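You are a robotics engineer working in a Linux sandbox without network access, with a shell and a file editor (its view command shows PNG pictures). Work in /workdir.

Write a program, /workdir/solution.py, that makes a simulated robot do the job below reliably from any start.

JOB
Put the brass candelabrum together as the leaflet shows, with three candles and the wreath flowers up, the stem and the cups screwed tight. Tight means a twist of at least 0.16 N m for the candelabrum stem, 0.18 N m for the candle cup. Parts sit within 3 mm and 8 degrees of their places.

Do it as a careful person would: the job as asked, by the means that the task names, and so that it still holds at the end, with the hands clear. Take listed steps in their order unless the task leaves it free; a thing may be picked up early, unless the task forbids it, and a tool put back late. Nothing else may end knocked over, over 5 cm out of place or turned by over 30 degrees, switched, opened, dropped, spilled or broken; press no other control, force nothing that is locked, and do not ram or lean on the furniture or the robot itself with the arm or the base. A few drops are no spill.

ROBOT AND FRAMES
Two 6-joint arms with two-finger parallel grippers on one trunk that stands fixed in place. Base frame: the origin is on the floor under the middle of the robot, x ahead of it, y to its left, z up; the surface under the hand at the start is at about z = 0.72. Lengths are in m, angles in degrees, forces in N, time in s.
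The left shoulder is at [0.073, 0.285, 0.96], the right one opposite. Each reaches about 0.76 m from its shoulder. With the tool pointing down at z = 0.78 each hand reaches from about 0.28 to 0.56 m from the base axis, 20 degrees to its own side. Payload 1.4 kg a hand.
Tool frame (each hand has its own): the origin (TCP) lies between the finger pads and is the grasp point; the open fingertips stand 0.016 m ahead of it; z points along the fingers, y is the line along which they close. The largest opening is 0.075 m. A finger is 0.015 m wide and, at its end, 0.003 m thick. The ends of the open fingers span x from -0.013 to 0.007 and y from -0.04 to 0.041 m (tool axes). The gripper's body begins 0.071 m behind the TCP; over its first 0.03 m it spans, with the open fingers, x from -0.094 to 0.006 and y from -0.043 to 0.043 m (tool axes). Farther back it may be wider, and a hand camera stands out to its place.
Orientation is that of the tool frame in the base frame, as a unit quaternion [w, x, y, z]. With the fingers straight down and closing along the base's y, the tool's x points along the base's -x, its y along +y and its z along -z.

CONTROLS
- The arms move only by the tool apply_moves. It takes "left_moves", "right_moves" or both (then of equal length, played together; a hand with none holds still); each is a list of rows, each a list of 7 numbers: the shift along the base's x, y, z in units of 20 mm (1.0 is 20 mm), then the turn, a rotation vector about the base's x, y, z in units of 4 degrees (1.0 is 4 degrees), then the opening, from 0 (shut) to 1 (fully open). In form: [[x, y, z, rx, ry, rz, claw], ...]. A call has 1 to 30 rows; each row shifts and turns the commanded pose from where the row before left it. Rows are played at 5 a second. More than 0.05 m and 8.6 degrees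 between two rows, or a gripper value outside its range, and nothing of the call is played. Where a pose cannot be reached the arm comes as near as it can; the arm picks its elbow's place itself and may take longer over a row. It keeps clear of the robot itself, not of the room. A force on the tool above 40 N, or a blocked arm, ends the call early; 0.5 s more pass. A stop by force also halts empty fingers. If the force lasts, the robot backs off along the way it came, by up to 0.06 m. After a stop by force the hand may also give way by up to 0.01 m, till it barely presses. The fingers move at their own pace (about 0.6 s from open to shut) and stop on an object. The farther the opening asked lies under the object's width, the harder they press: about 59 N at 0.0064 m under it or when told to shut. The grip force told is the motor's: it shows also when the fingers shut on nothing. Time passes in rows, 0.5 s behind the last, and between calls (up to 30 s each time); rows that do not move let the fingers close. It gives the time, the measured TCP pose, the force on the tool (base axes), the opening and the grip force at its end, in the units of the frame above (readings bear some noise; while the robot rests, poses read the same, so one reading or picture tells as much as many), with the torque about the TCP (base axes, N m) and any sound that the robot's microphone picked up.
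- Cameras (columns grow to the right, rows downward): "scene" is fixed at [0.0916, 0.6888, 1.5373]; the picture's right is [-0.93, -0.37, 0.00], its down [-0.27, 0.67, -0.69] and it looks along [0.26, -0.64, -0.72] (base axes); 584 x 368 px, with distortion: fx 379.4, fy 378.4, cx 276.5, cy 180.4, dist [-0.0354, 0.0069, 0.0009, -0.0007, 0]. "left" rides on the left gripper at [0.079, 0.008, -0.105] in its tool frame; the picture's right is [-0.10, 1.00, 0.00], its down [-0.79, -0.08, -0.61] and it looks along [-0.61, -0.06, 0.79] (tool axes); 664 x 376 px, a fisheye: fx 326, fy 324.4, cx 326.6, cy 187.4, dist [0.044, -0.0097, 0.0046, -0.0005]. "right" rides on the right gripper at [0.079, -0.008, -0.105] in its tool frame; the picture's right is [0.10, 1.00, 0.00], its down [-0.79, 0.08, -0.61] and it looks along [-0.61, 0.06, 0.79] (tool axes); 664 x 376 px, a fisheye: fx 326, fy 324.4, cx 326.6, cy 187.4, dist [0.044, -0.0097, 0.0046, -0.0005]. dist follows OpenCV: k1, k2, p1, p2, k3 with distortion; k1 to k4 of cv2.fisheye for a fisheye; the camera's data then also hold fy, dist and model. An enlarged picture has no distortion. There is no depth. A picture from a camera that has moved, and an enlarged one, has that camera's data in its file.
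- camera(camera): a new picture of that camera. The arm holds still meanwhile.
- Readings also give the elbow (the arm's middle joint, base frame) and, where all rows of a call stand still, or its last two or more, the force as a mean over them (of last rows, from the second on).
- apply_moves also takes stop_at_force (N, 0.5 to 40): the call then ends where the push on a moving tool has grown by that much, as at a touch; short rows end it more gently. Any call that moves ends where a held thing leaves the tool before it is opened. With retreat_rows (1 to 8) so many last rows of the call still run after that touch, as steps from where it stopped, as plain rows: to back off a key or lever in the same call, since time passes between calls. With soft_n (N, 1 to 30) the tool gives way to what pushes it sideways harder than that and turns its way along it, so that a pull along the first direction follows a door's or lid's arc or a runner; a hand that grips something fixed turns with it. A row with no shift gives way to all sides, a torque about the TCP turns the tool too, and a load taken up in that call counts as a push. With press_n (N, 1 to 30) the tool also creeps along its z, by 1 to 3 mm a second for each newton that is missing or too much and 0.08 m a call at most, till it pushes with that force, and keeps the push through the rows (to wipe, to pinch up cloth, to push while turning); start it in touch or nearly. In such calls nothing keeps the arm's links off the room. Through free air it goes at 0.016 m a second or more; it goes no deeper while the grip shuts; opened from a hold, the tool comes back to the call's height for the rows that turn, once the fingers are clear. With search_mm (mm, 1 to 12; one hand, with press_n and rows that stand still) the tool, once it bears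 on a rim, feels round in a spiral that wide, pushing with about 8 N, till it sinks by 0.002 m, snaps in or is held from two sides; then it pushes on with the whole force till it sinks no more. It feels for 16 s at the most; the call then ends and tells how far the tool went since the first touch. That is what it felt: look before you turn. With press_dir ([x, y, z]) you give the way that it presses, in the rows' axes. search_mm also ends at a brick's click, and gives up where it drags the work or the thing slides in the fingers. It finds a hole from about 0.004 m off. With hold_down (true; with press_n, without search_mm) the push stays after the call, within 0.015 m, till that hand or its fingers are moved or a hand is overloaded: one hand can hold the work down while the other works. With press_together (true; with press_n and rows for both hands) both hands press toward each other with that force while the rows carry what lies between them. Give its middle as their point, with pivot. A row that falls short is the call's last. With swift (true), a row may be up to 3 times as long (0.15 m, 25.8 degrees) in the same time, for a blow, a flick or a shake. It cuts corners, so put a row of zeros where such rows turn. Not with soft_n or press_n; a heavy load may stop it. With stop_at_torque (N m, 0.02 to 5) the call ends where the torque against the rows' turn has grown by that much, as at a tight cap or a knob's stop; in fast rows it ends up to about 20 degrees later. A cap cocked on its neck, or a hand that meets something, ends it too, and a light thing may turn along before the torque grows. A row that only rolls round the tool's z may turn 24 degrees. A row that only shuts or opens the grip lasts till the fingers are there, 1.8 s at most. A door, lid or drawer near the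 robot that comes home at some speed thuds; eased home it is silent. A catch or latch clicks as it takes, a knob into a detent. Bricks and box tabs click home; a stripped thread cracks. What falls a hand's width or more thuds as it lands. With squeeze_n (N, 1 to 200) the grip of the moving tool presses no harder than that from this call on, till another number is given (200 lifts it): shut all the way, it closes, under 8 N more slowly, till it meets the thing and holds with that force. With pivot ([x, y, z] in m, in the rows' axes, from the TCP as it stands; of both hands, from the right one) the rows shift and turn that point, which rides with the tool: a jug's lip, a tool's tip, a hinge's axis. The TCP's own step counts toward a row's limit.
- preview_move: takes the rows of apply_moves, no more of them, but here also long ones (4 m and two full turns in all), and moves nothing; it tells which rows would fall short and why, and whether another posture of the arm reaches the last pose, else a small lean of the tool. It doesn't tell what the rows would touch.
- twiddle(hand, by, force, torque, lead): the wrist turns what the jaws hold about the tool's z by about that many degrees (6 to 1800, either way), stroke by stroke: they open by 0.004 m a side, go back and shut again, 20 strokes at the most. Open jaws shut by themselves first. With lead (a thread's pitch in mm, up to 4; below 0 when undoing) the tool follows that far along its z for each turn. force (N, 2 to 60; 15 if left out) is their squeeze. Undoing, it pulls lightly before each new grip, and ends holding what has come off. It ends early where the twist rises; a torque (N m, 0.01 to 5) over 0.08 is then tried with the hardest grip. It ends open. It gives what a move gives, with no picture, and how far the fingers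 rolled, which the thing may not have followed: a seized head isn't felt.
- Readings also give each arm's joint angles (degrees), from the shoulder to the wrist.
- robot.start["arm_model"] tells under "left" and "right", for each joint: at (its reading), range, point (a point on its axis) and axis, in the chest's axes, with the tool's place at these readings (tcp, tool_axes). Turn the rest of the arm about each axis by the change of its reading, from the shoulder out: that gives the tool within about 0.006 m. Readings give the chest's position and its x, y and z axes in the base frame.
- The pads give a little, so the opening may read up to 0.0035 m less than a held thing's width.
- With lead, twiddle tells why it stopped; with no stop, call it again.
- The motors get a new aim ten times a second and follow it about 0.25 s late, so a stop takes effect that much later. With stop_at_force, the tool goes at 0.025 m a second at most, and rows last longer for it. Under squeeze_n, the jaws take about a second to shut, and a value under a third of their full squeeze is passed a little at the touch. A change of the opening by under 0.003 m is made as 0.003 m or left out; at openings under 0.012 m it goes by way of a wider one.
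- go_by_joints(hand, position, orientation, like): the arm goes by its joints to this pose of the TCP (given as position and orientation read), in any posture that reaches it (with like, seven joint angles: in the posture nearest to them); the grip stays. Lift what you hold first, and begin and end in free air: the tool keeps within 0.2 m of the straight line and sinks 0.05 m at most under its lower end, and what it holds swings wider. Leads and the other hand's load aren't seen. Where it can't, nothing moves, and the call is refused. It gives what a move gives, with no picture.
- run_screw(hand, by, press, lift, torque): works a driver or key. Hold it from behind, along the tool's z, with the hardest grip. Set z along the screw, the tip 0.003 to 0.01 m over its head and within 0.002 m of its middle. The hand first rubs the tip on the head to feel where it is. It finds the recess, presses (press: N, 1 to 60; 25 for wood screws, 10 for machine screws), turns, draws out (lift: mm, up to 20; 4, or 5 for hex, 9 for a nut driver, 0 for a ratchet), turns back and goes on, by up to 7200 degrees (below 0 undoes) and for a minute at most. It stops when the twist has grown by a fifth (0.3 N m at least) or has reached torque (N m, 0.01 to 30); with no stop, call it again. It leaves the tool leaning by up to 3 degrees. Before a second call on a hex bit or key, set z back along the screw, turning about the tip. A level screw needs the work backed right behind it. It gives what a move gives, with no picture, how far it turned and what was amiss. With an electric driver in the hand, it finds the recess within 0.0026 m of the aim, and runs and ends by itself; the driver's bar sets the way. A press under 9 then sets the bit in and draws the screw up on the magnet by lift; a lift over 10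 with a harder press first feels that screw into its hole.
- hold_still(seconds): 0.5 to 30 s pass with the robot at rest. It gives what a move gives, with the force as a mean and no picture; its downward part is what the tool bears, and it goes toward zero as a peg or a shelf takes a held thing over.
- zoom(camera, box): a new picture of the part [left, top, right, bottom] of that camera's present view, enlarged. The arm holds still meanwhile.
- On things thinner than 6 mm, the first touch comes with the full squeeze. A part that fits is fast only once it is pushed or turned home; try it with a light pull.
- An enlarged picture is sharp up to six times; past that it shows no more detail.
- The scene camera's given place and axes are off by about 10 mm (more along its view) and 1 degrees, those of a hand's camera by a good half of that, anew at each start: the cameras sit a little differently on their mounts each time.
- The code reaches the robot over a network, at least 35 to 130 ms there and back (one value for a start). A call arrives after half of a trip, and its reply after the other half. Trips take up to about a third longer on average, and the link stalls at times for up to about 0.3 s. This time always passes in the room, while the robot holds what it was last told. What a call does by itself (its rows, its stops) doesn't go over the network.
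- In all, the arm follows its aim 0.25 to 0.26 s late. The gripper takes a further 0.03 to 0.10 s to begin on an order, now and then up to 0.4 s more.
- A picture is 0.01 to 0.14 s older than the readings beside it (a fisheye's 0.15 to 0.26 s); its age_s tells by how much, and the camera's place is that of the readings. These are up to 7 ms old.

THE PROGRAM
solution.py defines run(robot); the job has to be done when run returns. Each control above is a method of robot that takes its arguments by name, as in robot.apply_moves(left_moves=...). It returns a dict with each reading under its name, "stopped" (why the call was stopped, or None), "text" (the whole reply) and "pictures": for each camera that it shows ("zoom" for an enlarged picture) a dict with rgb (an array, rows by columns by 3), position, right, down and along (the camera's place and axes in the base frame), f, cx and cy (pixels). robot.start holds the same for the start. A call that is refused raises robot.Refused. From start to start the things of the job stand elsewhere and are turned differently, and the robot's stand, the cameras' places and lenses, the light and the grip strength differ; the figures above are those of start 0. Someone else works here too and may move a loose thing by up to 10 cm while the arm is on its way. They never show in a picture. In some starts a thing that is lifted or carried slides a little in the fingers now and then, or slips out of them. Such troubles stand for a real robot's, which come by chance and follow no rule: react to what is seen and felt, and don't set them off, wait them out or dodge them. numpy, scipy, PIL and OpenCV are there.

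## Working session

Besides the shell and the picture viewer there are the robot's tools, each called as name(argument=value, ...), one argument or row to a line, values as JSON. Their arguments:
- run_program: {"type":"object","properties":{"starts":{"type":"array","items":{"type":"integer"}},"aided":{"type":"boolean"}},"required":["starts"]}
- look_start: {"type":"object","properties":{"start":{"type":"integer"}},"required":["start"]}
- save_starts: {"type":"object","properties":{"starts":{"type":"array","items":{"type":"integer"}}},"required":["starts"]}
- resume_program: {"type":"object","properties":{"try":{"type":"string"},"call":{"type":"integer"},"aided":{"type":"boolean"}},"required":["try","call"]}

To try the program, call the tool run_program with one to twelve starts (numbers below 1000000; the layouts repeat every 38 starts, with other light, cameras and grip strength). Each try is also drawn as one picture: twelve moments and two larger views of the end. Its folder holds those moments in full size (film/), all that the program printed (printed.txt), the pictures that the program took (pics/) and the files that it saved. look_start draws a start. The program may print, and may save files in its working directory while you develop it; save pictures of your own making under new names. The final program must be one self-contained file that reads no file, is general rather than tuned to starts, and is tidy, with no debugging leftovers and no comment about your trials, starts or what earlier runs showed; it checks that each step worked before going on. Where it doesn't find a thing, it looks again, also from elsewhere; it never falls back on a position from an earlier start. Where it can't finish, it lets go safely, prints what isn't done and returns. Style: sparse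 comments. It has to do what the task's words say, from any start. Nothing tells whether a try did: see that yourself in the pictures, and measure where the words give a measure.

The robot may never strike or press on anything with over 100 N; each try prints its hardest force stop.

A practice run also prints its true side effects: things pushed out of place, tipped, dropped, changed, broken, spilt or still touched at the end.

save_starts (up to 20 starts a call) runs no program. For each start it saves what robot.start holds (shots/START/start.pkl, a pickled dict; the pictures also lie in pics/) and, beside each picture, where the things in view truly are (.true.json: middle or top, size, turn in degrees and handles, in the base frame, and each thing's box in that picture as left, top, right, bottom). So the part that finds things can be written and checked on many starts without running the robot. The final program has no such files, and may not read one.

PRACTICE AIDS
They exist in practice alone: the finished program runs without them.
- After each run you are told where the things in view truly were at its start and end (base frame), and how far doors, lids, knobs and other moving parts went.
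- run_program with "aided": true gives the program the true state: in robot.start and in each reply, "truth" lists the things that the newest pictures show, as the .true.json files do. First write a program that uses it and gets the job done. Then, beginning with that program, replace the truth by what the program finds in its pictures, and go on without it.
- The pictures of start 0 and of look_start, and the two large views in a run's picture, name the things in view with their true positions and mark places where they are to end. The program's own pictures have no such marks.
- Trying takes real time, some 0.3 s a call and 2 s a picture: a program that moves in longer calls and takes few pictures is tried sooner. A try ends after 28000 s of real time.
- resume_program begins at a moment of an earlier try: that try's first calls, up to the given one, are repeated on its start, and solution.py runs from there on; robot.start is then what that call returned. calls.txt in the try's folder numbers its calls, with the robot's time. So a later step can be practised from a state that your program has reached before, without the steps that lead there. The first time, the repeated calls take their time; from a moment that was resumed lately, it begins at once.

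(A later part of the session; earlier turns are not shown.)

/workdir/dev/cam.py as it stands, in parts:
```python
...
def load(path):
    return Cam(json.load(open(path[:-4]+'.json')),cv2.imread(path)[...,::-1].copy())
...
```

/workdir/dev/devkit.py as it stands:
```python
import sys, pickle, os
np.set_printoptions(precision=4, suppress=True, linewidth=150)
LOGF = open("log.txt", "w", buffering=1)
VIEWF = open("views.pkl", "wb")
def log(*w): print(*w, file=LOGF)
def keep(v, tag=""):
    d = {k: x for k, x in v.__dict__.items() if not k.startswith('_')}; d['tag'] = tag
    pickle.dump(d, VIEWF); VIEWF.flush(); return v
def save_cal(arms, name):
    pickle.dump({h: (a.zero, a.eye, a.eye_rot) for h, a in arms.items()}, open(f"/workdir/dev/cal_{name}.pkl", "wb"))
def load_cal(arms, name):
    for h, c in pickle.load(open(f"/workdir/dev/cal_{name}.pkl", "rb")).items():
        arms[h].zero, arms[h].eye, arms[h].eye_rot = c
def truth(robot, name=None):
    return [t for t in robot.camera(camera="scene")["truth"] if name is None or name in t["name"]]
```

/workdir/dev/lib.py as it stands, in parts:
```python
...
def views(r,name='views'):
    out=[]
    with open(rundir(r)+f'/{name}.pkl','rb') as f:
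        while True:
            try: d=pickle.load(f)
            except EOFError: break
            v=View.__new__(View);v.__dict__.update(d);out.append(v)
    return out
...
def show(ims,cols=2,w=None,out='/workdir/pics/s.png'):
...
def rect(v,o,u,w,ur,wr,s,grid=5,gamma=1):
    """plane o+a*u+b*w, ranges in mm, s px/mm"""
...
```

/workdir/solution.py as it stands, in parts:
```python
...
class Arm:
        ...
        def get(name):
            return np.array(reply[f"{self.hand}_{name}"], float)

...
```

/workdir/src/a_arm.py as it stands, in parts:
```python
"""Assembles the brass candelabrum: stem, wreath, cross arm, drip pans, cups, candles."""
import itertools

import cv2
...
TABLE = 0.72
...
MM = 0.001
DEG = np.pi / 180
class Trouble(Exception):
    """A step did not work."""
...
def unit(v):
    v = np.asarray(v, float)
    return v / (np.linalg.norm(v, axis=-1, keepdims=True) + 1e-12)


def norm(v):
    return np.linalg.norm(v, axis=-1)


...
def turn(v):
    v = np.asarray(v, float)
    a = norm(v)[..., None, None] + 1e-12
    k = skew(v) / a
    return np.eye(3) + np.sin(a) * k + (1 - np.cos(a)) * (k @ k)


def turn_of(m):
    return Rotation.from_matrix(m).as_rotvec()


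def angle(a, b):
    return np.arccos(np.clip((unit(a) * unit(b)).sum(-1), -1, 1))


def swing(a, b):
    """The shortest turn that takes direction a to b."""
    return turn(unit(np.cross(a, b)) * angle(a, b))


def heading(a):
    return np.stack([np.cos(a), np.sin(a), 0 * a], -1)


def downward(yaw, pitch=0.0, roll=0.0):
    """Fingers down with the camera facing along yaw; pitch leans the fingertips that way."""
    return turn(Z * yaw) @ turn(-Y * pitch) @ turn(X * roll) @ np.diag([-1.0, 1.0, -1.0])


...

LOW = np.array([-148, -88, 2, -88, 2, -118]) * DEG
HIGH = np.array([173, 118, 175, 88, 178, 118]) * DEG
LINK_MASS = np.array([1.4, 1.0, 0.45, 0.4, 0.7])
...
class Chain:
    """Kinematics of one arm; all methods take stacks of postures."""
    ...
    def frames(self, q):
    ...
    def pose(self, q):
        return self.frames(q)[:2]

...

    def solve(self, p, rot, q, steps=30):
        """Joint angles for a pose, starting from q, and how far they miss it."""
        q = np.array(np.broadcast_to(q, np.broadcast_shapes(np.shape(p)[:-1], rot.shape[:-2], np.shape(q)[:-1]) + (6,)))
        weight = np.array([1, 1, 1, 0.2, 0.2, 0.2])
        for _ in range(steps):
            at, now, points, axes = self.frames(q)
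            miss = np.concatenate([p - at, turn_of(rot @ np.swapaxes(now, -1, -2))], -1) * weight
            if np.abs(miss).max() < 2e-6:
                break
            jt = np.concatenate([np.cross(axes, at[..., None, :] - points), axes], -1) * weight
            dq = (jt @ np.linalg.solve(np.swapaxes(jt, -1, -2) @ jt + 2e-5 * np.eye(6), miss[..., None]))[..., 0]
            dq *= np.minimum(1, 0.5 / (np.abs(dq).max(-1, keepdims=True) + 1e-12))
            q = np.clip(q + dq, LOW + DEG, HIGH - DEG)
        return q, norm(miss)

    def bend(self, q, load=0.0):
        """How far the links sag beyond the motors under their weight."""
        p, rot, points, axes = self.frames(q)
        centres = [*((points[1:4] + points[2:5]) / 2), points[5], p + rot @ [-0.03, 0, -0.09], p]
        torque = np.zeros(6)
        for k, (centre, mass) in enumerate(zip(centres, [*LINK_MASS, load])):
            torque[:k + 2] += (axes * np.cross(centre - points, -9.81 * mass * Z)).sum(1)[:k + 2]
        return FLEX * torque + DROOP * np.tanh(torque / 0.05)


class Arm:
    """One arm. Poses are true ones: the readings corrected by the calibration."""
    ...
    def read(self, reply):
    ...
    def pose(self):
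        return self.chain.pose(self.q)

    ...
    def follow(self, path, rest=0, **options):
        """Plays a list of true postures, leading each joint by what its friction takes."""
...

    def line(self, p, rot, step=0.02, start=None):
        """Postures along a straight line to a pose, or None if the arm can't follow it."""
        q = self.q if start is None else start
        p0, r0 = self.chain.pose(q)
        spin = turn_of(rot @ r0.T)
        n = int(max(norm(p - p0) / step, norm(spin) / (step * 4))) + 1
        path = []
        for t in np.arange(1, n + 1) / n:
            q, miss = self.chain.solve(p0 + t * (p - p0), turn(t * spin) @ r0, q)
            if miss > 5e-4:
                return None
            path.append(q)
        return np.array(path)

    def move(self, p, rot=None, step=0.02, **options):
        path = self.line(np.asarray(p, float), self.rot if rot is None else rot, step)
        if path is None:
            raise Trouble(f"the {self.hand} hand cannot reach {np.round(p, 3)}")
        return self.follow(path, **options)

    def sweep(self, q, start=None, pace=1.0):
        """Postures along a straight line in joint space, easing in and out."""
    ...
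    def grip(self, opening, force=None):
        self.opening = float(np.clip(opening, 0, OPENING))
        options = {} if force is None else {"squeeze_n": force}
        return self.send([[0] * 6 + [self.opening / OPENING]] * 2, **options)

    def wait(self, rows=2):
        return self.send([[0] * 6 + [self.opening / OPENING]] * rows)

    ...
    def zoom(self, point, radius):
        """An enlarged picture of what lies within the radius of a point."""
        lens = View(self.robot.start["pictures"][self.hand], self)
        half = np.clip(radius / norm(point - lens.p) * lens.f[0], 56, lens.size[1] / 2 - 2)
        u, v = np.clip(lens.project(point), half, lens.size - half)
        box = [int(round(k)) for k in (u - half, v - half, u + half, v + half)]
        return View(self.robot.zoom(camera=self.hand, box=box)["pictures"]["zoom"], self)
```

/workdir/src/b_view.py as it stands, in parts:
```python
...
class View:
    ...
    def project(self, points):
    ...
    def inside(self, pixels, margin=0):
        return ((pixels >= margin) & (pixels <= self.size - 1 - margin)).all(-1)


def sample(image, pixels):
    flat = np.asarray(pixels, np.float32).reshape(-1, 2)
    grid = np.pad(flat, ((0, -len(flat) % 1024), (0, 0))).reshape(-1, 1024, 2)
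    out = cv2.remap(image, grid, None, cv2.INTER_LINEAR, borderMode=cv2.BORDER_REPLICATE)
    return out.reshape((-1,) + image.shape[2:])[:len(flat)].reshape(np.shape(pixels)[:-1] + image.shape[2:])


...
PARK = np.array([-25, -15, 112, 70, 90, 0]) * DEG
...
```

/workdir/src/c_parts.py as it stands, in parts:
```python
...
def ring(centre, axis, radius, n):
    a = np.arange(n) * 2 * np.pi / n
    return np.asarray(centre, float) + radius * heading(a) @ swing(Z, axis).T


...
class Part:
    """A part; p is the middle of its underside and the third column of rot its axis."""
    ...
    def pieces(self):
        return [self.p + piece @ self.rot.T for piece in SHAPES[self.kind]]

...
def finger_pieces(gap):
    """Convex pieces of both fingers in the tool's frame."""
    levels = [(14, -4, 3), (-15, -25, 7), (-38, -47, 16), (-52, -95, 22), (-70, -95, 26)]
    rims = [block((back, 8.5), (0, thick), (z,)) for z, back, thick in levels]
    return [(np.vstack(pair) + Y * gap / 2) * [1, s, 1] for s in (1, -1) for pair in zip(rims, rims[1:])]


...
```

View /workdir/pics/s.png

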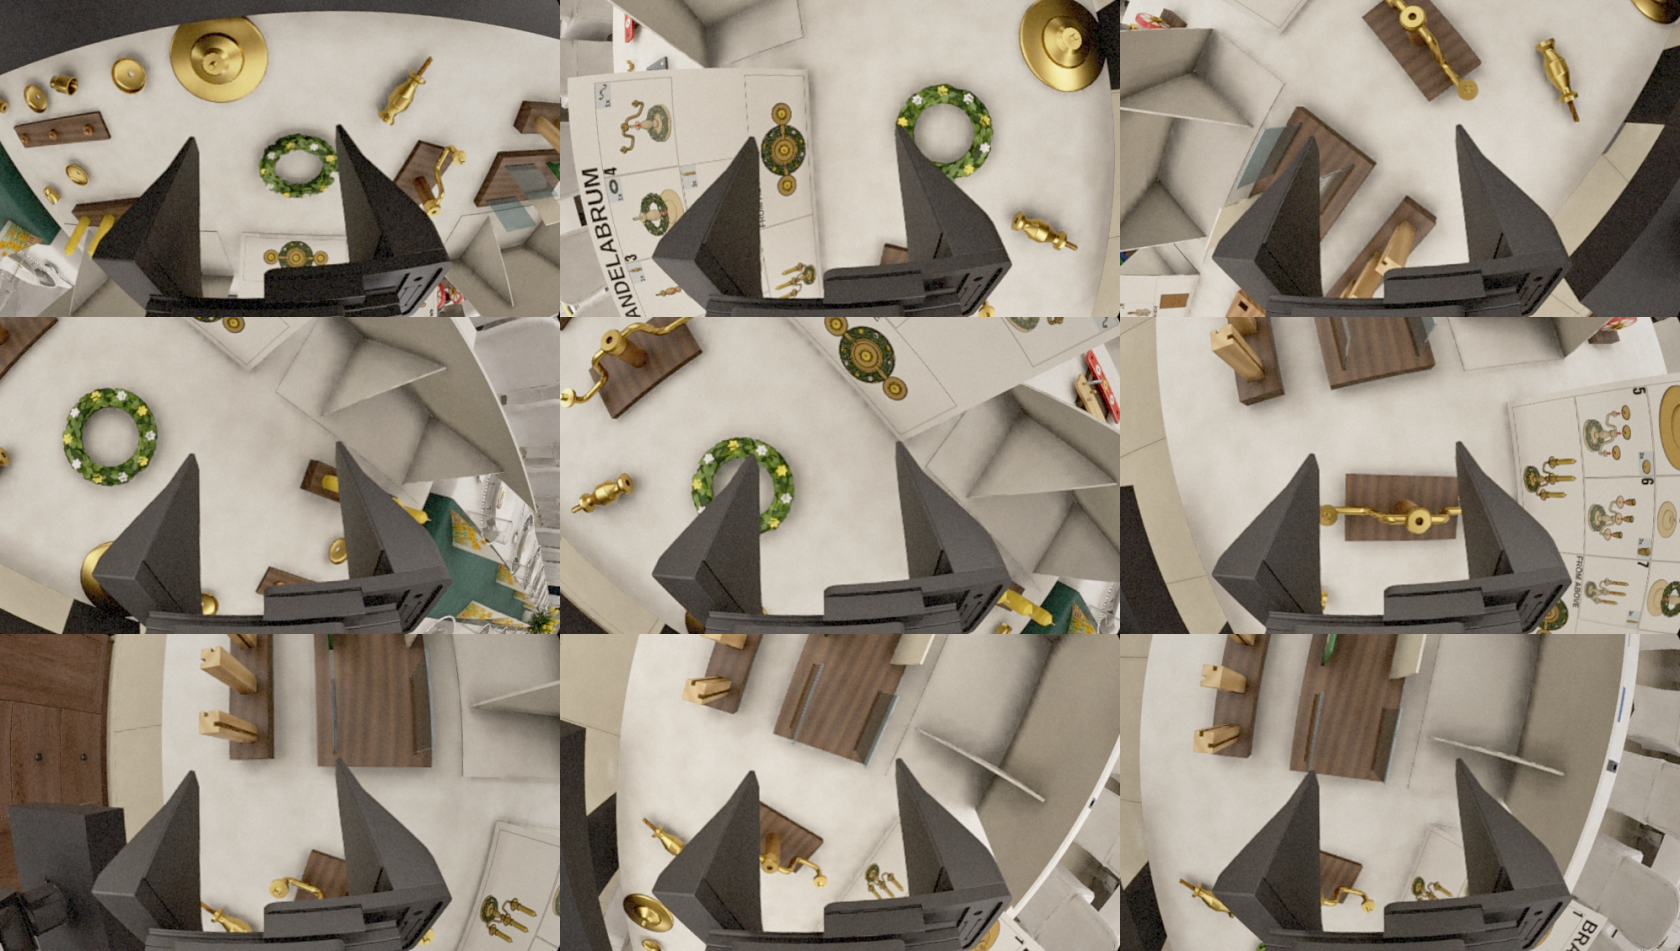

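```bash
cd /workdir && python3 - <<'E'
exec(open('/workdir/dev/lib.py').read())
V=views('009')
ims=[]
for i in (0,8,14,22):
    for z in (.89,):
        ims.append(rect(V[i],[0,0,z],-Y,X,(-400,400),(-100,300),1,grid=20,gamma=.5))
show(ims,2,800)
E
```

```text
(no output)
```

View /workdir/pics/s.png

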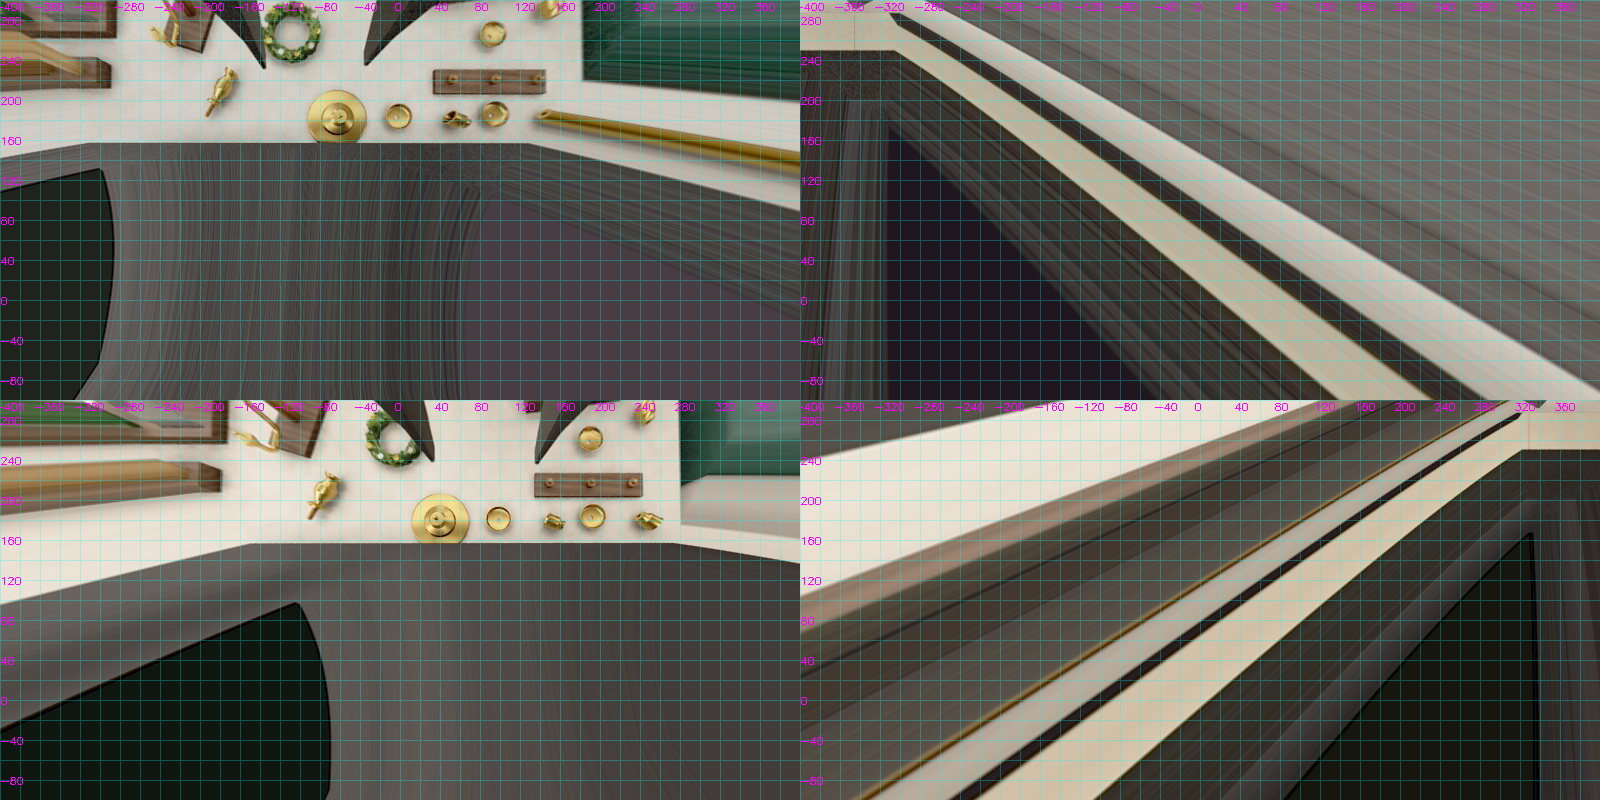

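```bash
cd /workdir && python3 - <<'E'
exec(open('/workdir/dev/lib.py').read())
V=views('009')
for i,v in enumerate(V[:14]):
    for y in (0.1,0.3):
        xs=np.arange(-.1,.4,.001);P=np.c_[xs,0*xs+y,0*xs+.72];uv=v.project(P);ok=v.inside(uv,2)
        g=sample(v.rgb,uv).max(1).astype(float)
        d=np.where(ok[1:]&ok[:-1],np.diff(g),0);k=np.argsort(-np.abs(d))[:3]
        if ok[:300].any(): print(i,y,v.p,[(round(xs[j],3),int(g[j-3]),int(g[min(j+3,499)])) for j in k])
show([(255*(V[i].rgb/255.)**.45).astype(np.uint8) for i in (3,4,5,8,13,22)],2,800)
E
```

```text
0 0.1 [0.1363 0.103  1.0463] [(np.float64(0.181), 20, 146), (np.float64(0.18), 20, 148), (np.float64(0.364), 25, 148)]
0 0.3 [0.1363 0.103  1.0463] [(np.float64(0.181), 29, 140), (np.float64(0.18), 29, 141), (np.float64(0.366), 156, 86)]
1 0.1 [0.4098 0.0845 1.0706] [(np.float64(0.347), 58, 140), (np.float64(0.343), 129, 59), (np.float64(0.346), 98, 160)]
1 0.3 [0.4098 0.0845 1.0706] [(np.float64(0.321), 195, 18), (np.float64(0.32), 194, 28), (np.float64(0.322), 197, 22)]
2 0.1 [0.3626 0.3811 1.0582] [(np.float64(0.167), 6, 132), (np.float64(0.166), 2, 129), (np.float64(0.165), 2, 109)]
2 0.3 [0.3626 0.3811 1.0582] [(np.float64(0.102), 11, 143), (np.float64(0.103), 13, 145), (np.float64(0.365), 149, 51)]
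5 0.1 [0.461  0.3147 1.0891] [(np.float64(0.322), 164, 32), (np.float64(0.323), 161, 22), (np.float64(0.167), 7, 122)]
5 0.3 [0.461  0.3147 1.0891] [(np.float64(0.083), 10, 125), (np.float64(0.082), 9, 112), (np.float64(0.363), 146, 61)]
6 0.1 [0.4365 0.0665 1.0849] [(np.float64(0.346), 103, 86), (np.float64(0.343), 133, 83), (np.float64(0.345), 138, 118)]
7 0.1 [0.4765 0.109  1.0432] [(np.float64(0.217), 171, 26), (np.float64(0.216), 172, 39), (np.float64(0.218), 172, 27)]
7 0.3 [0.4765 0.109  1.0432] [(np.float64(0.366), 162, 33), (np.float64(0.365), 160, 49), (np.float64(0.367), 159, 25)]
8 0.3 [0.398  0.3904 1.0468] [(np.float64(0.333), 29, 190), (np.float64(0.334), 25, 192), (np.float64(0.332), 27, 179)]
9 0.1 [0.4375 0.4766 1.0465] [(np.float64(-0.068), 18, 14), (np.float64(-0.057), 14, 17), (np.float64(-0.049), 17, 14)]
9 0.3 [0.4375 0.4766 1.0465] [(np.float64(0.222), 17, 160), (np.float64(0.223), 18, 174), (np.float64(0.221), 19, 136)]
10 0.1 [0.4736 0.4684 1.1108] [(np.float64(0.167), 11, 138), (np.float64(0.194), 155, 49), (np.float64(0.195), 155, 31)]
10 0.3 [0.4736 0.4684 1.1108] [(np.float64(0.344), 16, 184), (np.float64(0.343), 21, 173), (np.float64(0.364), 168, 51)]
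11 0.1 [0.4095 0.5618 1.0883] [(np.float64(0.24), 198, 48), (np.float64(0.241), 193, 44), (np.float64(0.239), 200, 60)]
11 0.3 [0.4095 0.5618 1.0883] [(np.float64(0.333), 204, 35), (np.float64(0.332), 205, 48), (np.float64(0.098), 19, 150)]
12 0.1 [0.4177 0.5595 1.0934] [(np.float64(0.151), 8, 100), (np.float64(0.15), 7, 92), (np.float64(0.152), 16, 99)]
12 0.3 [0.4177 0.5595 1.0934] [(np.float64(0.299), 173, 20), (np.float64(0.3), 167, 21), (np.float64(0.298), 173, 40)]
13 0.1 [0.1467 0.3395 1.0297] [(np.float64(0.174), 19, 150), (np.float64(0.173), 18, 151), (np.float64(0.376), 41, 139)]
13 0.3 [0.1467 0.3395 1.0297] [(np.float64(0.362), 180, 25), (np.float64(0.361), 181, 50), (np.float64(0.363), 174, 11)]
```

View /workdir/pics/s.png

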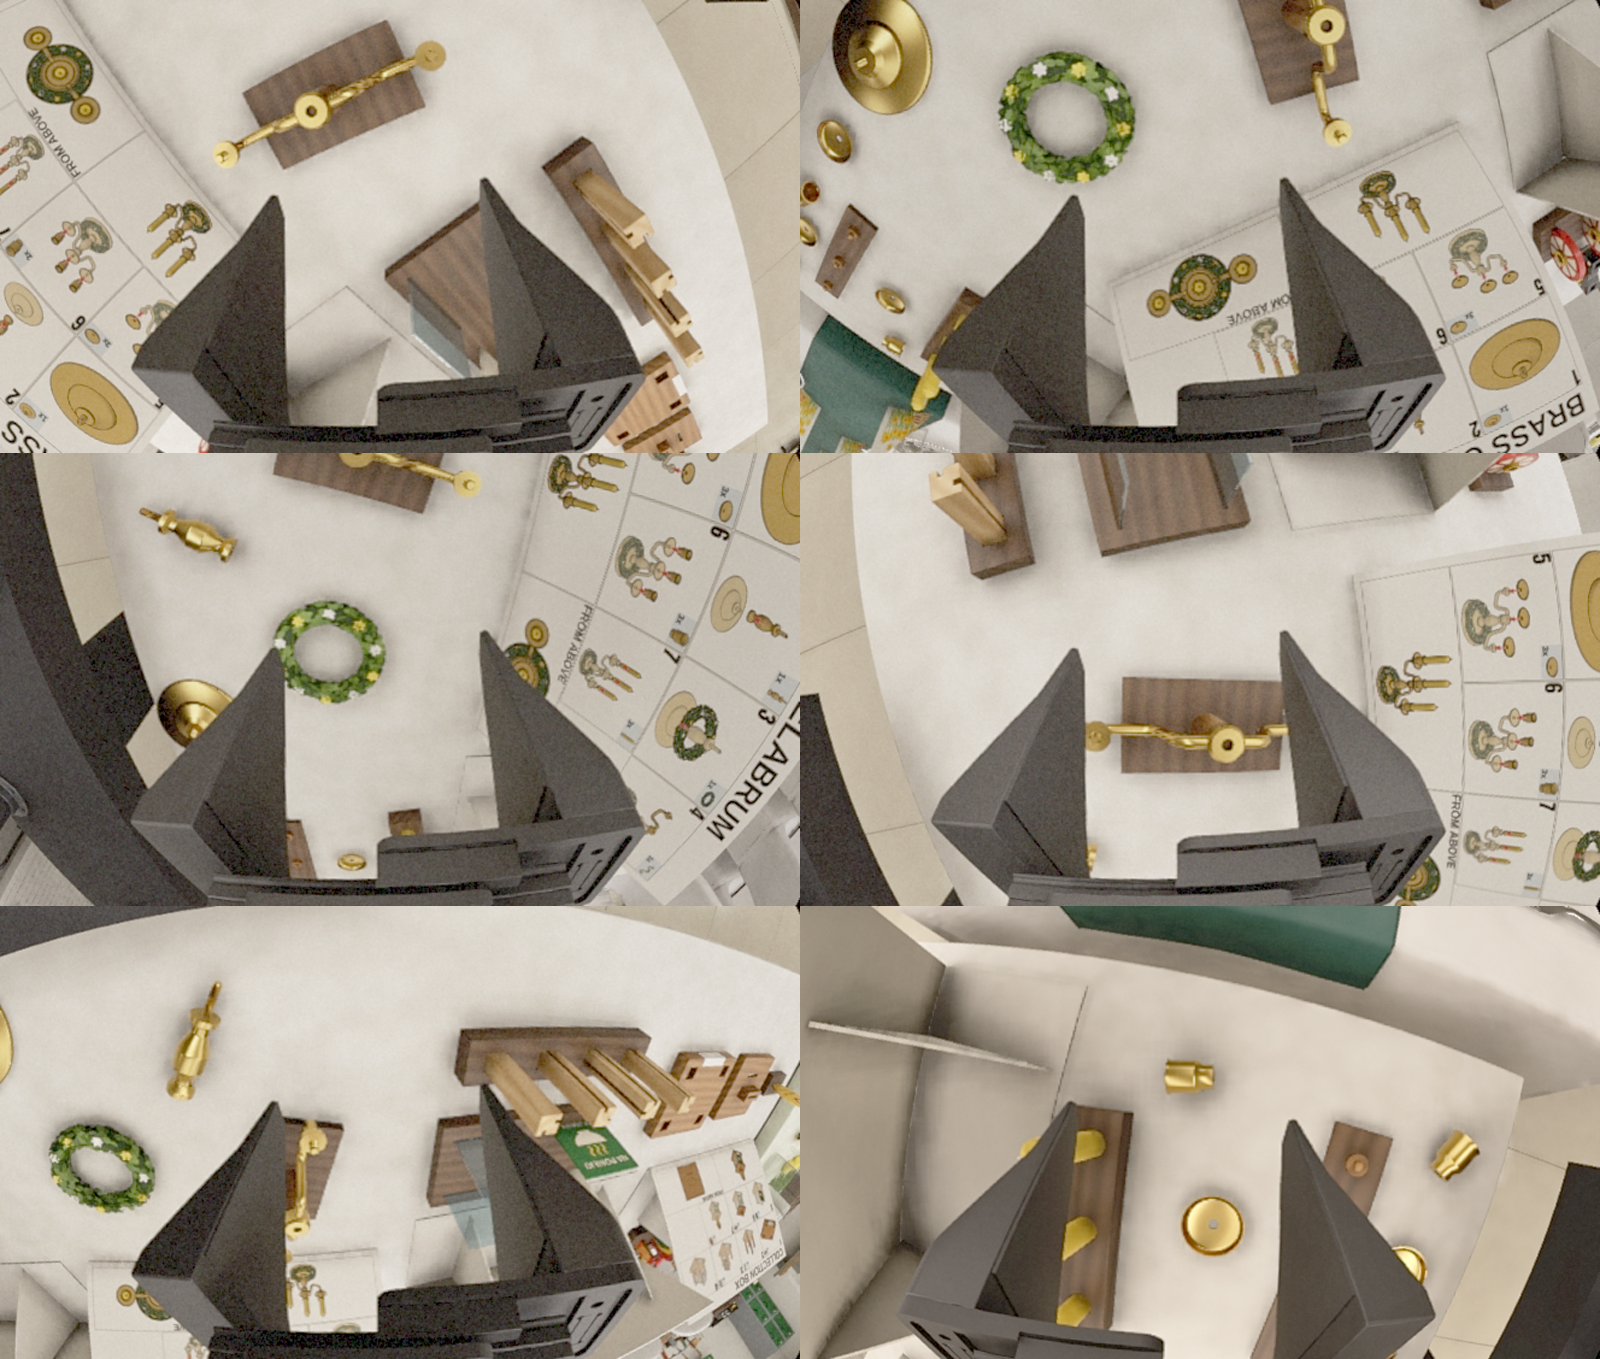

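```bash
cd /workdir && python3 - <<'E'
s=open('src/a_arm.py').read()
a=s.index('    def solve(self');b=s.index('    def bend(self')
s=s[:a]+'''    def solve(self, p, rot):
        """Joint angles for tool poses, and how far they stay from the joints' limits (below 0: out of reach)."""
        s = self.side
        wrist = p - rot @ [0.044, 0, 0.1663] - self.points[0]
        bearing = np.arctan2(wrist[..., 1], wrist[..., 0])
        m = turn(-Z * bearing[..., None]) @ rot @ self.tool.T
        pitch = np.arctan2(-s * m[..., 0, 1], -s * m[..., 2, 1])
        r = np.hypot(wrist[..., 0], wrist[..., 1]) - 0.02 - 0.074 * np.sin(pitch)
        z = wrist[..., 2] - 0.074 * np.cos(pitch)
        upper, fore, crook = 0.264, np.hypot(0.06, 0.245), np.arctan2(0.06, 0.245)
        elbow = np.arccos(np.clip((r * r + z * z - upper ** 2 - fore ** 2) / (2 * upper * fore), -1, 1))
        shoulder = np.arctan2(r, z) - np.arctan2(fore * np.sin(elbow), upper + fore * np.cos(elbow))
        q = np.stack([-s * bearing, shoulder, elbow + crook, wrap(pitch - shoulder - elbow - crook),
                      np.arccos(np.clip(m[..., 1, 1], -1, 1)), np.arctan2(-s * m[..., 1, 0], s * m[..., 1, 2])], -1)
        return q, np.minimum(q - LOW, HIGH - q).min(-1)

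'''+s[b:]
s=s.replace('''LOW = np.array([-148, -88, 2, -88, 2, -118]) * DEG
HIGH = np.array([173, 118, 175, 88, 178, 118]) * DEG''','''LOW = np.array([-100, -70, 28, -87, 10, -117]) * DEG
HIGH = np.array([100, 110, 165, 87, 170, 117]) * DEG''')
s=s.replace('''def heading(a):''','''def wrap(a):
    return (a + np.pi) % (2 * np.pi) - np.pi


def heading(a):''')
s=s.replace('''    return turn(Z * yaw) @ turn(-Y * pitch) @ turn(X * roll) @ np.diag([-1.0, 1.0, -1.0])''',
'''    yaw, pitch, roll = (np.asarray(a, float)[..., None] for a in (yaw, pitch, roll))
    return turn(Z * yaw) @ turn(-Y * pitch) @ turn(X * roll) @ np.diag([-1.0, 1.0, -1.0])''')
a=s.index('    def line(self');b=s.index('    def move(self')
s=s[:a]+'''    def solve(self, p, rot):
        q, room = self.chain.solve(p, rot)
        return q, np.minimum(room, np.minimum(q - self.zero - LOW, HIGH + self.zero - q).min(-1))

    def line(self, p, rot, step=0.02, start=None):
        """Postures along a straight line to a pose, or None if the arm can't follow it."""
        p0, r0 = self.chain.pose(self.q if start is None else start)
        spin = turn_of(rot @ r0.T)
        n = int(max(norm(p - p0) / step, norm(spin) / (step * 4))) + 1
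        t = np.arange(1, n + 1)[:, None] / n
        path, room = self.solve(p0 + t * (p - p0), turn(t * spin) @ r0)
        return path if room.min() > -DEG else None

'''+s[b:]
open('src/a_arm.py','w').write(s)
E
cat > src/d_plan.py <<'E'


# ---------------------------------------------------------------- keeping clear

Solid = collections.namedtuple("Solid", "centre rot half round")


def box(centre, half, rot=np.eye(3)):
    return Solid(np.array(centre, float), rot, np.array(half, float), False)


def drum(a, b, radius):
    return Solid((a + b) / 2, swing(Z, (b - a) * np.sign((b - a)[2] + 1e-9)), np.array([radius, radius, norm(b - a) / 2]), True)


BULK = {
    "foot": [(62, 0, 7), (34, 7, 13), (25, 13, 18), (16, 18, 24), (4, 24, 36)],
    "stem": [(14.5, 0, 50), (13, 50, 75), (4, 75, 104)],
    "cup": [(11, 0, 9), (14.8, 9, 36)],
    "pan": [(26.7, 0, 11)],
    "candle": [(11, 0, 109), (2, 109, 117)],
    "wreath": [(60, 0, 21)],
    "cross": [(13, 0, 20)],
}
FRAME = [box((0, 0, 0.84), (0.162, 0.42, 0.052)), drum(np.array([-0.04, 0, 0.89]), np.array([-0.04, 0, 1.7]), 0.05)]


def solids_of(part):
    solids = [drum(part.at(a * MM), part.at(b * MM), r * MM) for r, a, b in BULK[part.kind]]
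    if part.kind == "wreath":
        solids = [drum(p, p + 0.021 * part.axis, 0.016) for p in ring(part.p, part.axis, 0.046, 14)]
    if part.kind == "cross":
        solids += [box(part.at(0.003), np.array([40, 7, 13]) * MM, part.rot), box(part.at(-0.026), np.array([93, 7, 16]) * MM, part.rot)]
        for end in (part.p + s * SPAN * part.rot[:, 0] for s in (1, -1)):
            solids += [drum(end + a * MM * part.axis, end + b * MM * part.axis, r * MM) for r, a, b in [(12, -19, -4), (4, -4, 8)]]
    return solids


def distance(points, solids, cap=0.03):
    """From each point to the table or the nearest solid, up to the cap."""
    flat = points.reshape(-1, 3)
    out = np.minimum(flat[:, 2] - TABLE, cap)
    columns = np.ascontiguousarray(flat.T, np.float32)
    low, high = columns.min(1), columns.max(1)
    for s in solids:
        reach = np.abs(s.rot) @ s.half + cap
        if (s.centre - reach > high).any() or (s.centre + reach < low).any():
            continue
        near = np.flatnonzero(np.abs(columns[1] - np.float32(s.centre[1])) < reach[1])
        for k in (0, 2):
            near = near[np.abs(columns[k, near] - s.centre[k]) < reach[k]]
        d = np.abs((flat[near] - s.centre) @ s.rot)
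        d = np.c_[np.hypot(d[:, 0], d[:, 1]), d[:, 2]] - s.half[1:] if s.round else d - s.half
        out[near] = np.minimum(out[near], norm(np.maximum(d, 0)) + np.minimum(d.max(1), 0))
    return out.reshape(points.shape[:-1])


def finger_skin():
    depth, back, thick = np.array([(-70, -95, 26), (-52, -95, 22), (-47, -66, 19), (-38, -47, 16), (-15, -25, 7), (0, -14, 5), (15, -4, 3)]).T
    points = []
    for z in (15, 7, -1, -10, -20, -30, -39, -47, -52, -68):
        x0 = np.interp(z, depth, back)
        xs = np.linspace(x0, 8, int((8 - x0) / (8 - z / 6)) + 2)
        points += [(x, y, z, 1 + (15 - z) / 20) for x in xs for y in (0, np.interp(z, depth, thick))]
    return np.array(points) * MM


def palm_skin():
    points = [*CAMERA_BODY, *CAMERA_BODY[::2] * [1, 0, 1]]
    for piece in PALM:
        low, high = piece.min(0), piece.max(0)
        grid = np.array(list(itertools.product(*[np.linspace(a, b, int((b - a) / 0.03) + 2) for a, b in zip(low, high)])))
        points += list(grid[(np.isclose(grid, low) | np.isclose(grid, high)).any(1)])
    return np.c_[points, np.full(len(points), 0.006)]


FINGER_SKIN, PALM_SKIN = finger_skin(), palm_skin()


def hand_skin(gap, held=None):
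    """Points on the hand, and on a part given in the tool's frame, each with the room it needs."""
    finger = FINGER_SKIN + [0, gap / 2, 0, 0]
    skin = [finger, finger * [1, -1, 1, 1], PALM_SKIN]
    if held is not None:
        points = np.vstack([piece[::max(len(piece) // 12, 1)] for piece in held.pieces()])
        skin.append(np.c_[points, np.zeros(len(points))])
    return np.vstack(skin)


def links(arm, q):
    """Middle points along the arm's links, and their radii."""
    p, rot, points, _ = arm.chain.frames(q)
    wrist = p - rot @ [0.044, 0, 0.1663]
    fore = points[..., 3, :] - points[..., 2, :]
    knee = points[..., 2, :] + 0.2 * fore + 0.05 * unit(np.cross(fore, arm.chain.frames(q)[3][..., 2, :]))
    return np.stack([points[..., 1, :], points[..., 2, :], knee, points[..., 3, :], wrist], -2), [0.05, 0.05, 0.046, 0.044]


def arm_solids(arm, q=None, grown=0.008):
    q = arm.q if q is None else q
    p, rot = arm.chain.pose(q)
    joints, radii = links(arm, q)
    solids = [drum(a - r * 0.7 * unit(b - a), b + r * 0.7 * unit(b - a), r + grown) for a, b, r in zip(joints, joints[1:], radii)]
    for piece in finger_pieces(arm.gap) + PALM + [CAMERA_BODY]:
        solids.append(box(p + rot @ (piece.min(0) + piece.max(0)) / 2, np.ptp(piece, axis=0) / 2 + grown, rot))
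    return solids


def clearance(arm, q, solids, skin):
    """How much room each posture leaves between the arm and the solids."""
    q = np.asarray(q)
    p, rot = arm.chain.pose(q)
    solids = [*solids, *FRAME]
    hand = (distance(p[..., None, :] + skin[:, :3] @ np.swapaxes(rot, -1, -2), solids) - skin[:, 3]).min(-1)
    joints, _ = links(arm, q)
    beads = np.concatenate([np.linspace(joints[..., k, :], joints[..., k + 1, :], n, axis=-2) for k, n in [(1, 2), (2, 7), (3, 3)]], -2)
    return np.minimum(hand, distance(beads, solids, 0.08).min(-1) - 0.05)


def strain(q, room):
    """How awkward postures are."""
    return 0.3 * norm((q - EASY) * [0.5, 0.5, 0.7, 0.5, 0.9, 0.6]) + np.clip(1 - room / (14 * DEG), 0, 2) ** 2


EASY = np.array([15, 25, 95, 55, 90, 0]) * DEG


def route(arm, goal, solids, skin, room=0.018):
    """Waypoints to a posture that keep clear of the solids, or None."""
    rng = np.random.default_rng(0)
    ends = np.array([arm.q, goal])
    least = np.minimum(clearance(arm, ends, solids, skin) - 0.002, room)
    p, rot = arm.chain.pose(ends)
    shifts = np.r_[[Z * h for h in (0.04, 0.09, 0.16, 0.24)], rng.normal([-0.04, 0, 0.1], 0.06, (16, 3))]
    lifted, reach = arm.solve(p[:, None] + shifts, np.broadcast_to(rot[:, None], (2, len(shifts), 3, 3)))
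    between = ends[0] + rng.random((40, 1)) * (ends[1] - ends[0]) + rng.normal([0, -0.35, -0.1, 0, 0, 0], 0.3, (40, 6))
    spare = np.vstack([lifted[reach > 2 * DEG], np.clip(between, LOW + 5 * DEG, HIGH - 5 * DEG), PARK])
    nodes = np.vstack([ends, spare[clearance(arm, spare, solids, skin) > room]])
    at = arm.chain.pose(nodes)[0]
    cost = norm(at[:, None] - at) + 0.1 * norm(nodes[:, None] - nodes) + 0.05
    checked = set()
    for _ in range(150):
        length, before = sparse.csgraph.dijkstra(np.where(np.isinf(cost), 0, cost), indices=0, return_predecessors=True)
        if np.isinf(length[1]):
            break
        chain = [1]
        while chain[-1]:
            chain.append(before[chain[-1]])
        for i, j in set(zip(chain, chain[1:])) - checked:
            path = np.linspace(nodes[i], nodes[j], int(cost[i, j] / 0.018) + 2)
            away = norm(arm.chain.pose(path)[0][:, None] - p)
            if (clearance(arm, path, solids, skin) < np.minimum((least + 0.25 * away).min(1), room)).any():
                cost[i, j] = cost[j, i] = np.inf
                break
            checked.add((i, j))
        else:
            return nodes[chain[-2::-1]]
    return route(arm, goal, solids, skin, room / 2) if room > 0.006 else None


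def viewpoints(arm, target, solids, skin, bearings, elevations, far=(0.17, 0.3), n=2500):
    """Postures from which the hand's camera sees the target, with the directions it looks in."""
    rng = np.random.default_rng(1)
    bearing, elevation, away = rng.uniform(*bearings, n), rng.uniform(*elevations, n), rng.uniform(*far, n)
    along = heading(bearing) * np.cos(elevation)[:, None] - Z * np.sin(elevation)[:, None]
    own = unit(np.c_[rng.uniform(-0.3, 0.3, n), rng.uniform(-0.38, -0.24, n), np.ones(n)])
    rot = turn(along * rng.uniform(-np.pi, np.pi, (n, 1))) @ swing(own, along) @ arm.eye_rot.T
    q, room = arm.solve(target - along * away[:, None] - rot @ arm.eye, rot)
    cost = strain(q, room) + 4 * away
    k = np.flatnonzero(room > 3 * DEG)
    k = k[np.argsort(cost[k])[:250]]
    if len(k):
        k = k[clearance(arm, q[k], solids, skin) > 0.016]
    return q[k], along[k], cost[k]
E
python3 - <<'E'
import re
s=open('/workdir/src/a_arm.py').read()
s=s.replace('import itertools\n','import collections\nimport itertools\n')
s=s.replace("    return turn(unit(np.cross(a, b)) * angle(a, b))","    return turn(unit(np.cross(a, b)) * angle(a, b)[..., None])")
open('/workdir/src/a_arm.py','w').write(s)
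exec(open('/workdir/dev/lib.py').read())
rng=np.random.default_rng(0)
for side in(1,-1):
    c=Chain(side);q=rng.uniform(LOW,HIGH,(2000,6));q[:,1]=rng.uniform(0,1,2000);q[:,2]=rng.uniform(.6,2,2000);p,r=c.pose(q);q2,room=c.solve(p,r)
    print(np.percentile(np.abs(q2-q).max(1),[50,90,99,100]))
print(len(hand_skin(.05)))
class R: start=pickle.load(open('/workdir/shots/1/start.pkl','rb'))
a=Arm(R,'left');j,_=links(a,np.zeros(6));print(j)
import time;t=time.time()
S=solids_of(Part('foot',[.232,.021,.72]))+solids_of(Part('cross',[.447,.319,.778]))+solids_of(Part('wreath',[.407,.115,.72]))+arm_solids(Arm(R,'right'))
q,al,c=viewpoints(a,np.array([.232,.021,.76]),S,hand_skin(.075),(-np.pi,np.pi),(.2,.6));print(len(q),time.time()-t)
t=time.time();print(route(a,q[0],S,hand_skin(.075))/DEG,time.time()-t)
E
```

```text
[0. 0. 0. 0.]
[0. 0. 0. 0.]
388
[[0.08   0.3    0.96  ]
 [0.08   0.3    1.224 ]
 [0.0194 0.3    1.2611]
 [0.02   0.3    1.469 ]
 [0.02   0.3    1.543 ]]
69 0.03150320053100586
[[ 40.6853  31.5662 107.0835  43.1456  56.5317 -52.1863]] 0.08738374710083008
```

```bash
cd /workdir && cat > dev/xkit.py <<'E'
KINDS={'candelabrum foot':'foot','candelabrum stem':'stem','candle cup':'cup','drip pan':'pan','table candle':'candle','box wreath':'wreath','cross arm':'cross'}
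def lying(yaw): return np.array([Z,np.cross(heading(np.array(yaw)),Z),heading(np.array(yaw))]).T
def from_truth(T):
    parts,fixed=[],[]
    for t in T:
        c=np.array(t['centre']);k=KINDS.get(t['name']);yaw=t['yaw']*DEG
        if k is None:
            if t['foot_top_z'][1]>.72 and t['foot_top_z'][0]>.7 and max(t['size'])<.6:
                if 'stand' in t['name']:
                    fixed+=[box([*c[:2],.726],[t['size'][0]/2,t['size'][1]/2,.006],turn(Z*yaw)),drum(np.r_[c[:2],.72],np.r_[c[:2],.777],.012)]
                elif 'candelabrum leaf' in t['name']:
                    fixed.append(box(c+[.03,0,0],np.array(t['size'])/2,turn(Z*yaw)))
                else: fixed.append(box(c,np.array(t['size'])/2,turn(Z*yaw)))
            continue
        if t['tilt']>60: rot=lying(yaw+(np.pi if k=='cup' else 0))
        else: rot=turn(Z*yaw)
        p=Part(k,c,rot);p.p=c-p.axis*{'cross':-.007,'candle':.0575,'wreath':.0105}.get(k,p.height/2);parts.append(p)
    return parts,fixed
class X_:
    def __init__(s,robot,start=1,cal='0.1489'):
        sys.path.insert(0,'/workdir/dev');import lay
        s.robot=robot;s.arms={h:Arm(robot,h) for h in('left','right')};s.L,s.R=s.arms.values();s.L.other,s.R.other=s.R,s.L
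        load_cal(s.arms,cal)
        T=lay.truth(start)
        s.parts,s.fixed=from_truth(T)
        for p in s.parts: p.p=p.p+[-.0028,-.0008,0]
        s.fixed.append(box([.7,.1,.85],[.12,.7,.135]));s.held={}
    def one(s,k,i=0): return [p for p in s.parts if p.kind==k][i]
    def solids(s,arm,skip=()):
        return s.fixed+[o for p in s.parts if p not in skip for o in solids_of(p)]+arm_solids(arm.other)
    def skin(s,arm): return hand_skin(arm.gap,s.held.get(arm.hand,(None,None))[1])
    def travel(s,arm,q,rest=1):
        w=route(arm,q,s.solids(arm,[s.held.get(arm.hand,(None,))[0]]),s.skin(arm))
        if w is None: raise Trouble('no route')
        path=[];q0=arm.q
        for k in w: path+=list(arm.sweep(k,q0));q0=k
        r=arm.follow(path,rest=rest)
        if r: log('STOP',r)
    def view(s,arm,t,rad,bear=(-np.pi,np.pi),el=(.6,1.2),far=(.17,.3),tag=''):
        q,al,c=viewpoints(arm,t,s.solids(arm),s.skin(arm),bear,el,far)
        if not len(q): log('no viewpoint');return None
        s.travel(arm,q[0],2);return keep(arm.zoom(t,rad),tag)
    def settle(s,arm,p,rot,tol=.0004,n=4):
        for i in range(n):
            arm.move(p,rot,rest=2);e=arm.p-p;log('   settle',e*1e3,np.round(turn_of(arm.rot@rot.T)/DEG,2))
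            if norm(e)<tol:break
    def grab(s,arm,part):
        p,r=arm.pose;s.held[arm.hand]=(part,Part(part.kind,(part.p-p)@r,r.T@part.rot))
    def carried(s,arm):
        part,h=s.held[arm.hand];p,r=arm.pose;part.p,part.rot=p+r@h.p,r@h.rot;return part
    def save(s,n): pickle.dump(([(p.kind,p.p,p.rot) for p in s.parts],{h:(s.parts.index(a),b.p,b.rot) for h,(a,b) in s.held.items()},{h:(a.aim,a.play,a.opening,a.load) for h,a in s.arms.items()}),open(f'/workdir/dev/st_{n}.pkl','wb'))
    def load(s,n):
        P,H,A=pickle.load(open(f'/workdir/dev/st_{n}.pkl','rb'));s.parts=[Part(*p) for p in P]
        s.held={h:(s.parts[i],Part(s.parts[i].kind,p,r)) for h,(i,p,r) in H.items()}
        for h,a in s.arms.items(): a.aim,a.play,a.opening,a.load=A[h];a.read(s.robot.start)
FLAT=[.01,.01,.001,.005,.005,.3]
E
sed -i "s#    if sys.argv\[1\]!='dev': src+='\\\\n\\\\n'+open(sys.argv\[1\]).read()#    for f in sys.argv[1:]:\n        if f!='dev': src+='\\\\n\\\\n'+open(f).read()#" dev/build.py; cat dev/build.py
cat > dev/e3.py <<'E'
def run(robot):
    x=X_(robot);L,R=x.L,x.R
    for a in(L,R): x.travel(a,PARK)
    R.grip(.03)
    for yaw,pitch in[(30,0),(30,40),(110,-25)]:
        rot=downward(yaw*DEG,pitch*DEG);p=np.array([.36,-.08,.75])
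        q,room=R.solve(p,rot);log(yaw,pitch,room,clearance(R,q,x.solids(R),x.skin(R)))
        if room<0 or clearance(R,q,x.solids(R),x.skin(R))<.003: continue
        x.travel(R,q)
        low=(hand_skin(.03)[:,:3]@rot.T)[:,2].min()
        for dz in(.008,.004,.002,0,-.002,-.004,-.006):
            R.move([*p[:2],TABLE-low+dz],rot,rest=3);log('  ',dz,'skin low',round((R.p[2]+(hand_skin(.03)[:,:3]@R.rot.T)[:,2].min()-TABLE)*1e3,2),R.force,R.reply.get('right_mean force'))
        R.move(p,rot)
    x.travel(R,PARK);R.grip(.075)
    foot=x.one('foot')
    V=[x.view(L,foot.at(.02),.075,tag='foot')]
    log(fit([foot],V,[FLAT])[0][0],foot.p,foot.axis)
    best=[]
    for yaw in range(-180,180,10):
        rot=downward(yaw*DEG,0);P=np.array([foot.at(.039),foot.at(.039)+[.1,-.04,0]]);q,room=L.solve(P,np.array([rot,rot]))
        c=clearance(L,q,x.solids(L),hand_skin(.03))
        if room.min()>.05 and c.min()>0: best.append((strain(q,room).sum(),yaw))
    log(best);rot=downward(min(best)[1]*DEG,0)
    L.grip(.03);x.travel(L,L.solve(foot.at(.09),rot)[0]);keep(L.zoom(foot.at(.02),.075),'pre')
    L.move(foot.at(.05),rot);x.settle(L,foot.at(.039),rot)
    L.grip(0,60);log('gap',L.gap,L.grip_force);L.wait(3);log(L.reply['text'])
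    x.grab(L,foot);p=L.p
    L.move(p+Z*.03,rot,rest=3);log('lift',L.p-p,L.force,L.reply.get('left_mean force'),L.gap)
    keep(L.zoom(L.p,.08),'held')
    L.move(p+[.1,-.04,.03],rot,rest=3);log('over',L.p-p,L.force,L.reply.get('left_mean force'),L.gap)
    L.move(p+[.1,-.04,0],rot,rest=3);log('down',L.p-p,L.force,L.reply.get('left_mean force'),L.gap)
    x.carried(L);x.held={};L.grip(.03);L.move(L.p+Z*.05,rot)
    V=[keep(L.zoom(foot.at(.02),.075),'after')];log(fit([foot],V,[FLAT])[0][0],foot.p,foot.axis)
    x.save('foot')
E
python3 dev/build.py dev/xkit.py dev/e3.py
```

```text
import sys,glob
src=''.join(open(f).read() for f in sorted(glob.glob('/workdir/src/*.py')))
if len(sys.argv)>1:
    src+='\n\n'+open('/workdir/dev/devkit.py').read()
    for f in sys.argv[1:]:
        if f!='dev': src+='\n\n'+open(f).read()
open('/workdir/solution.py','w').write(src)
compile(src,'solution.py','exec')
```

run_program(
  starts=[1],
)

```text
start 1: the program crashed; ended at 65 s after 34 calls; force stops 0; side effects: none; picture: runs/012_start1/film.png
truly, at the start (base frame, m): candelabrum foot middle [0.232, 0.021, 0.738], turned 5.0 degrees; box wreath middle [0.407, 0.115, 0.73], turned -168.0 degrees; cross arm middle [0.447, 0.319, 0.771], turned -17.0 degrees; drip pan middle [0.406, -0.298, 0.726], turned -157.0 degrees; table candle middle [0.498, -0.189, 0.783], turned -82.0 degrees; drip pan middle [0.236, -0.103, 0.726], turned 114.0 degrees; table candle middle [0.508, -0.263, 0.783], turned -82.0 degrees; drip pan middle [0.241, -0.301, 0.726], turned -116.0 degrees; table candle middle [0.519, -0.337, 0.783], turned -82.0 degrees; candelabrum stem middle [0.278, 0.26, 0.734], turned 150.0 degrees; candle cup middle [0.226, -0.218, 0.734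], turned -113.0 degrees; candle cup middle [0.232, -0.409, 0.734], turned 61.0 degrees; candle cup middle [0.456, -0.412, 0.734], turned -166.0 degrees; drip pan board middle [0.31, -0.295, 0.731], turned -90.0 degrees; candle block middle [0.508, -0.263, 0.733], turned -82.0 degrees; rattle leaflet middle [0.671, -0.26, 0.853], turned 90.0 degrees
truly, at the end (base frame, m): candelabrum foot middle [0.232, 0.021, 0.738], turned 5.0 degrees; box wreath middle [0.407, 0.115, 0.73], turned -168.0 degrees; cross arm middle [0.447, 0.319, 0.771], turned -17.0 degrees; drip pan middle [0.406, -0.298, 0.726], turned -157.0 degrees; table candle middle [0.498, -0.189, 0.783], turned -82.0 degrees; drip pan middle [0.236, -0.103, 0.726], turned 114.0 degrees; table candle middle [0.508, -0.263, 0.783], turned -82.0 degrees; drip pan middle [0.241, -0.301, 0.726], turned -116.0 degrees; table candle middle [0.519, -0.337, 0.783], turned -82.0 degrees; candelabrum stem middle [0.278, 0.26, 0.734], turned 150.0 degrees; candle cup middle [0.226, -0.218, 0.734], turned -113.0 degrees; candle cup middle [0.232, -0.409, 0.734], turned 61.0 degrees; candle cup middle [0.456, -0.412, 0.734], turned -166.0 degrees; drip pan board middle [0.31, -0.295, 0.731], turned -90.0 degrees; branch stand middle [0.447, 0.319, 0.759], turned -107.0 degrees; fork middle [0.145, -0.651, 0.766], turned 0.0 degrees
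Traceback (most recent call last):
  File "solution.py", line 964, in run
    log(best);rot=downward(min(best)[1]*DEG,0)
                           ~~~^^^^^^
ValueError: min() iterable argument is empty
```

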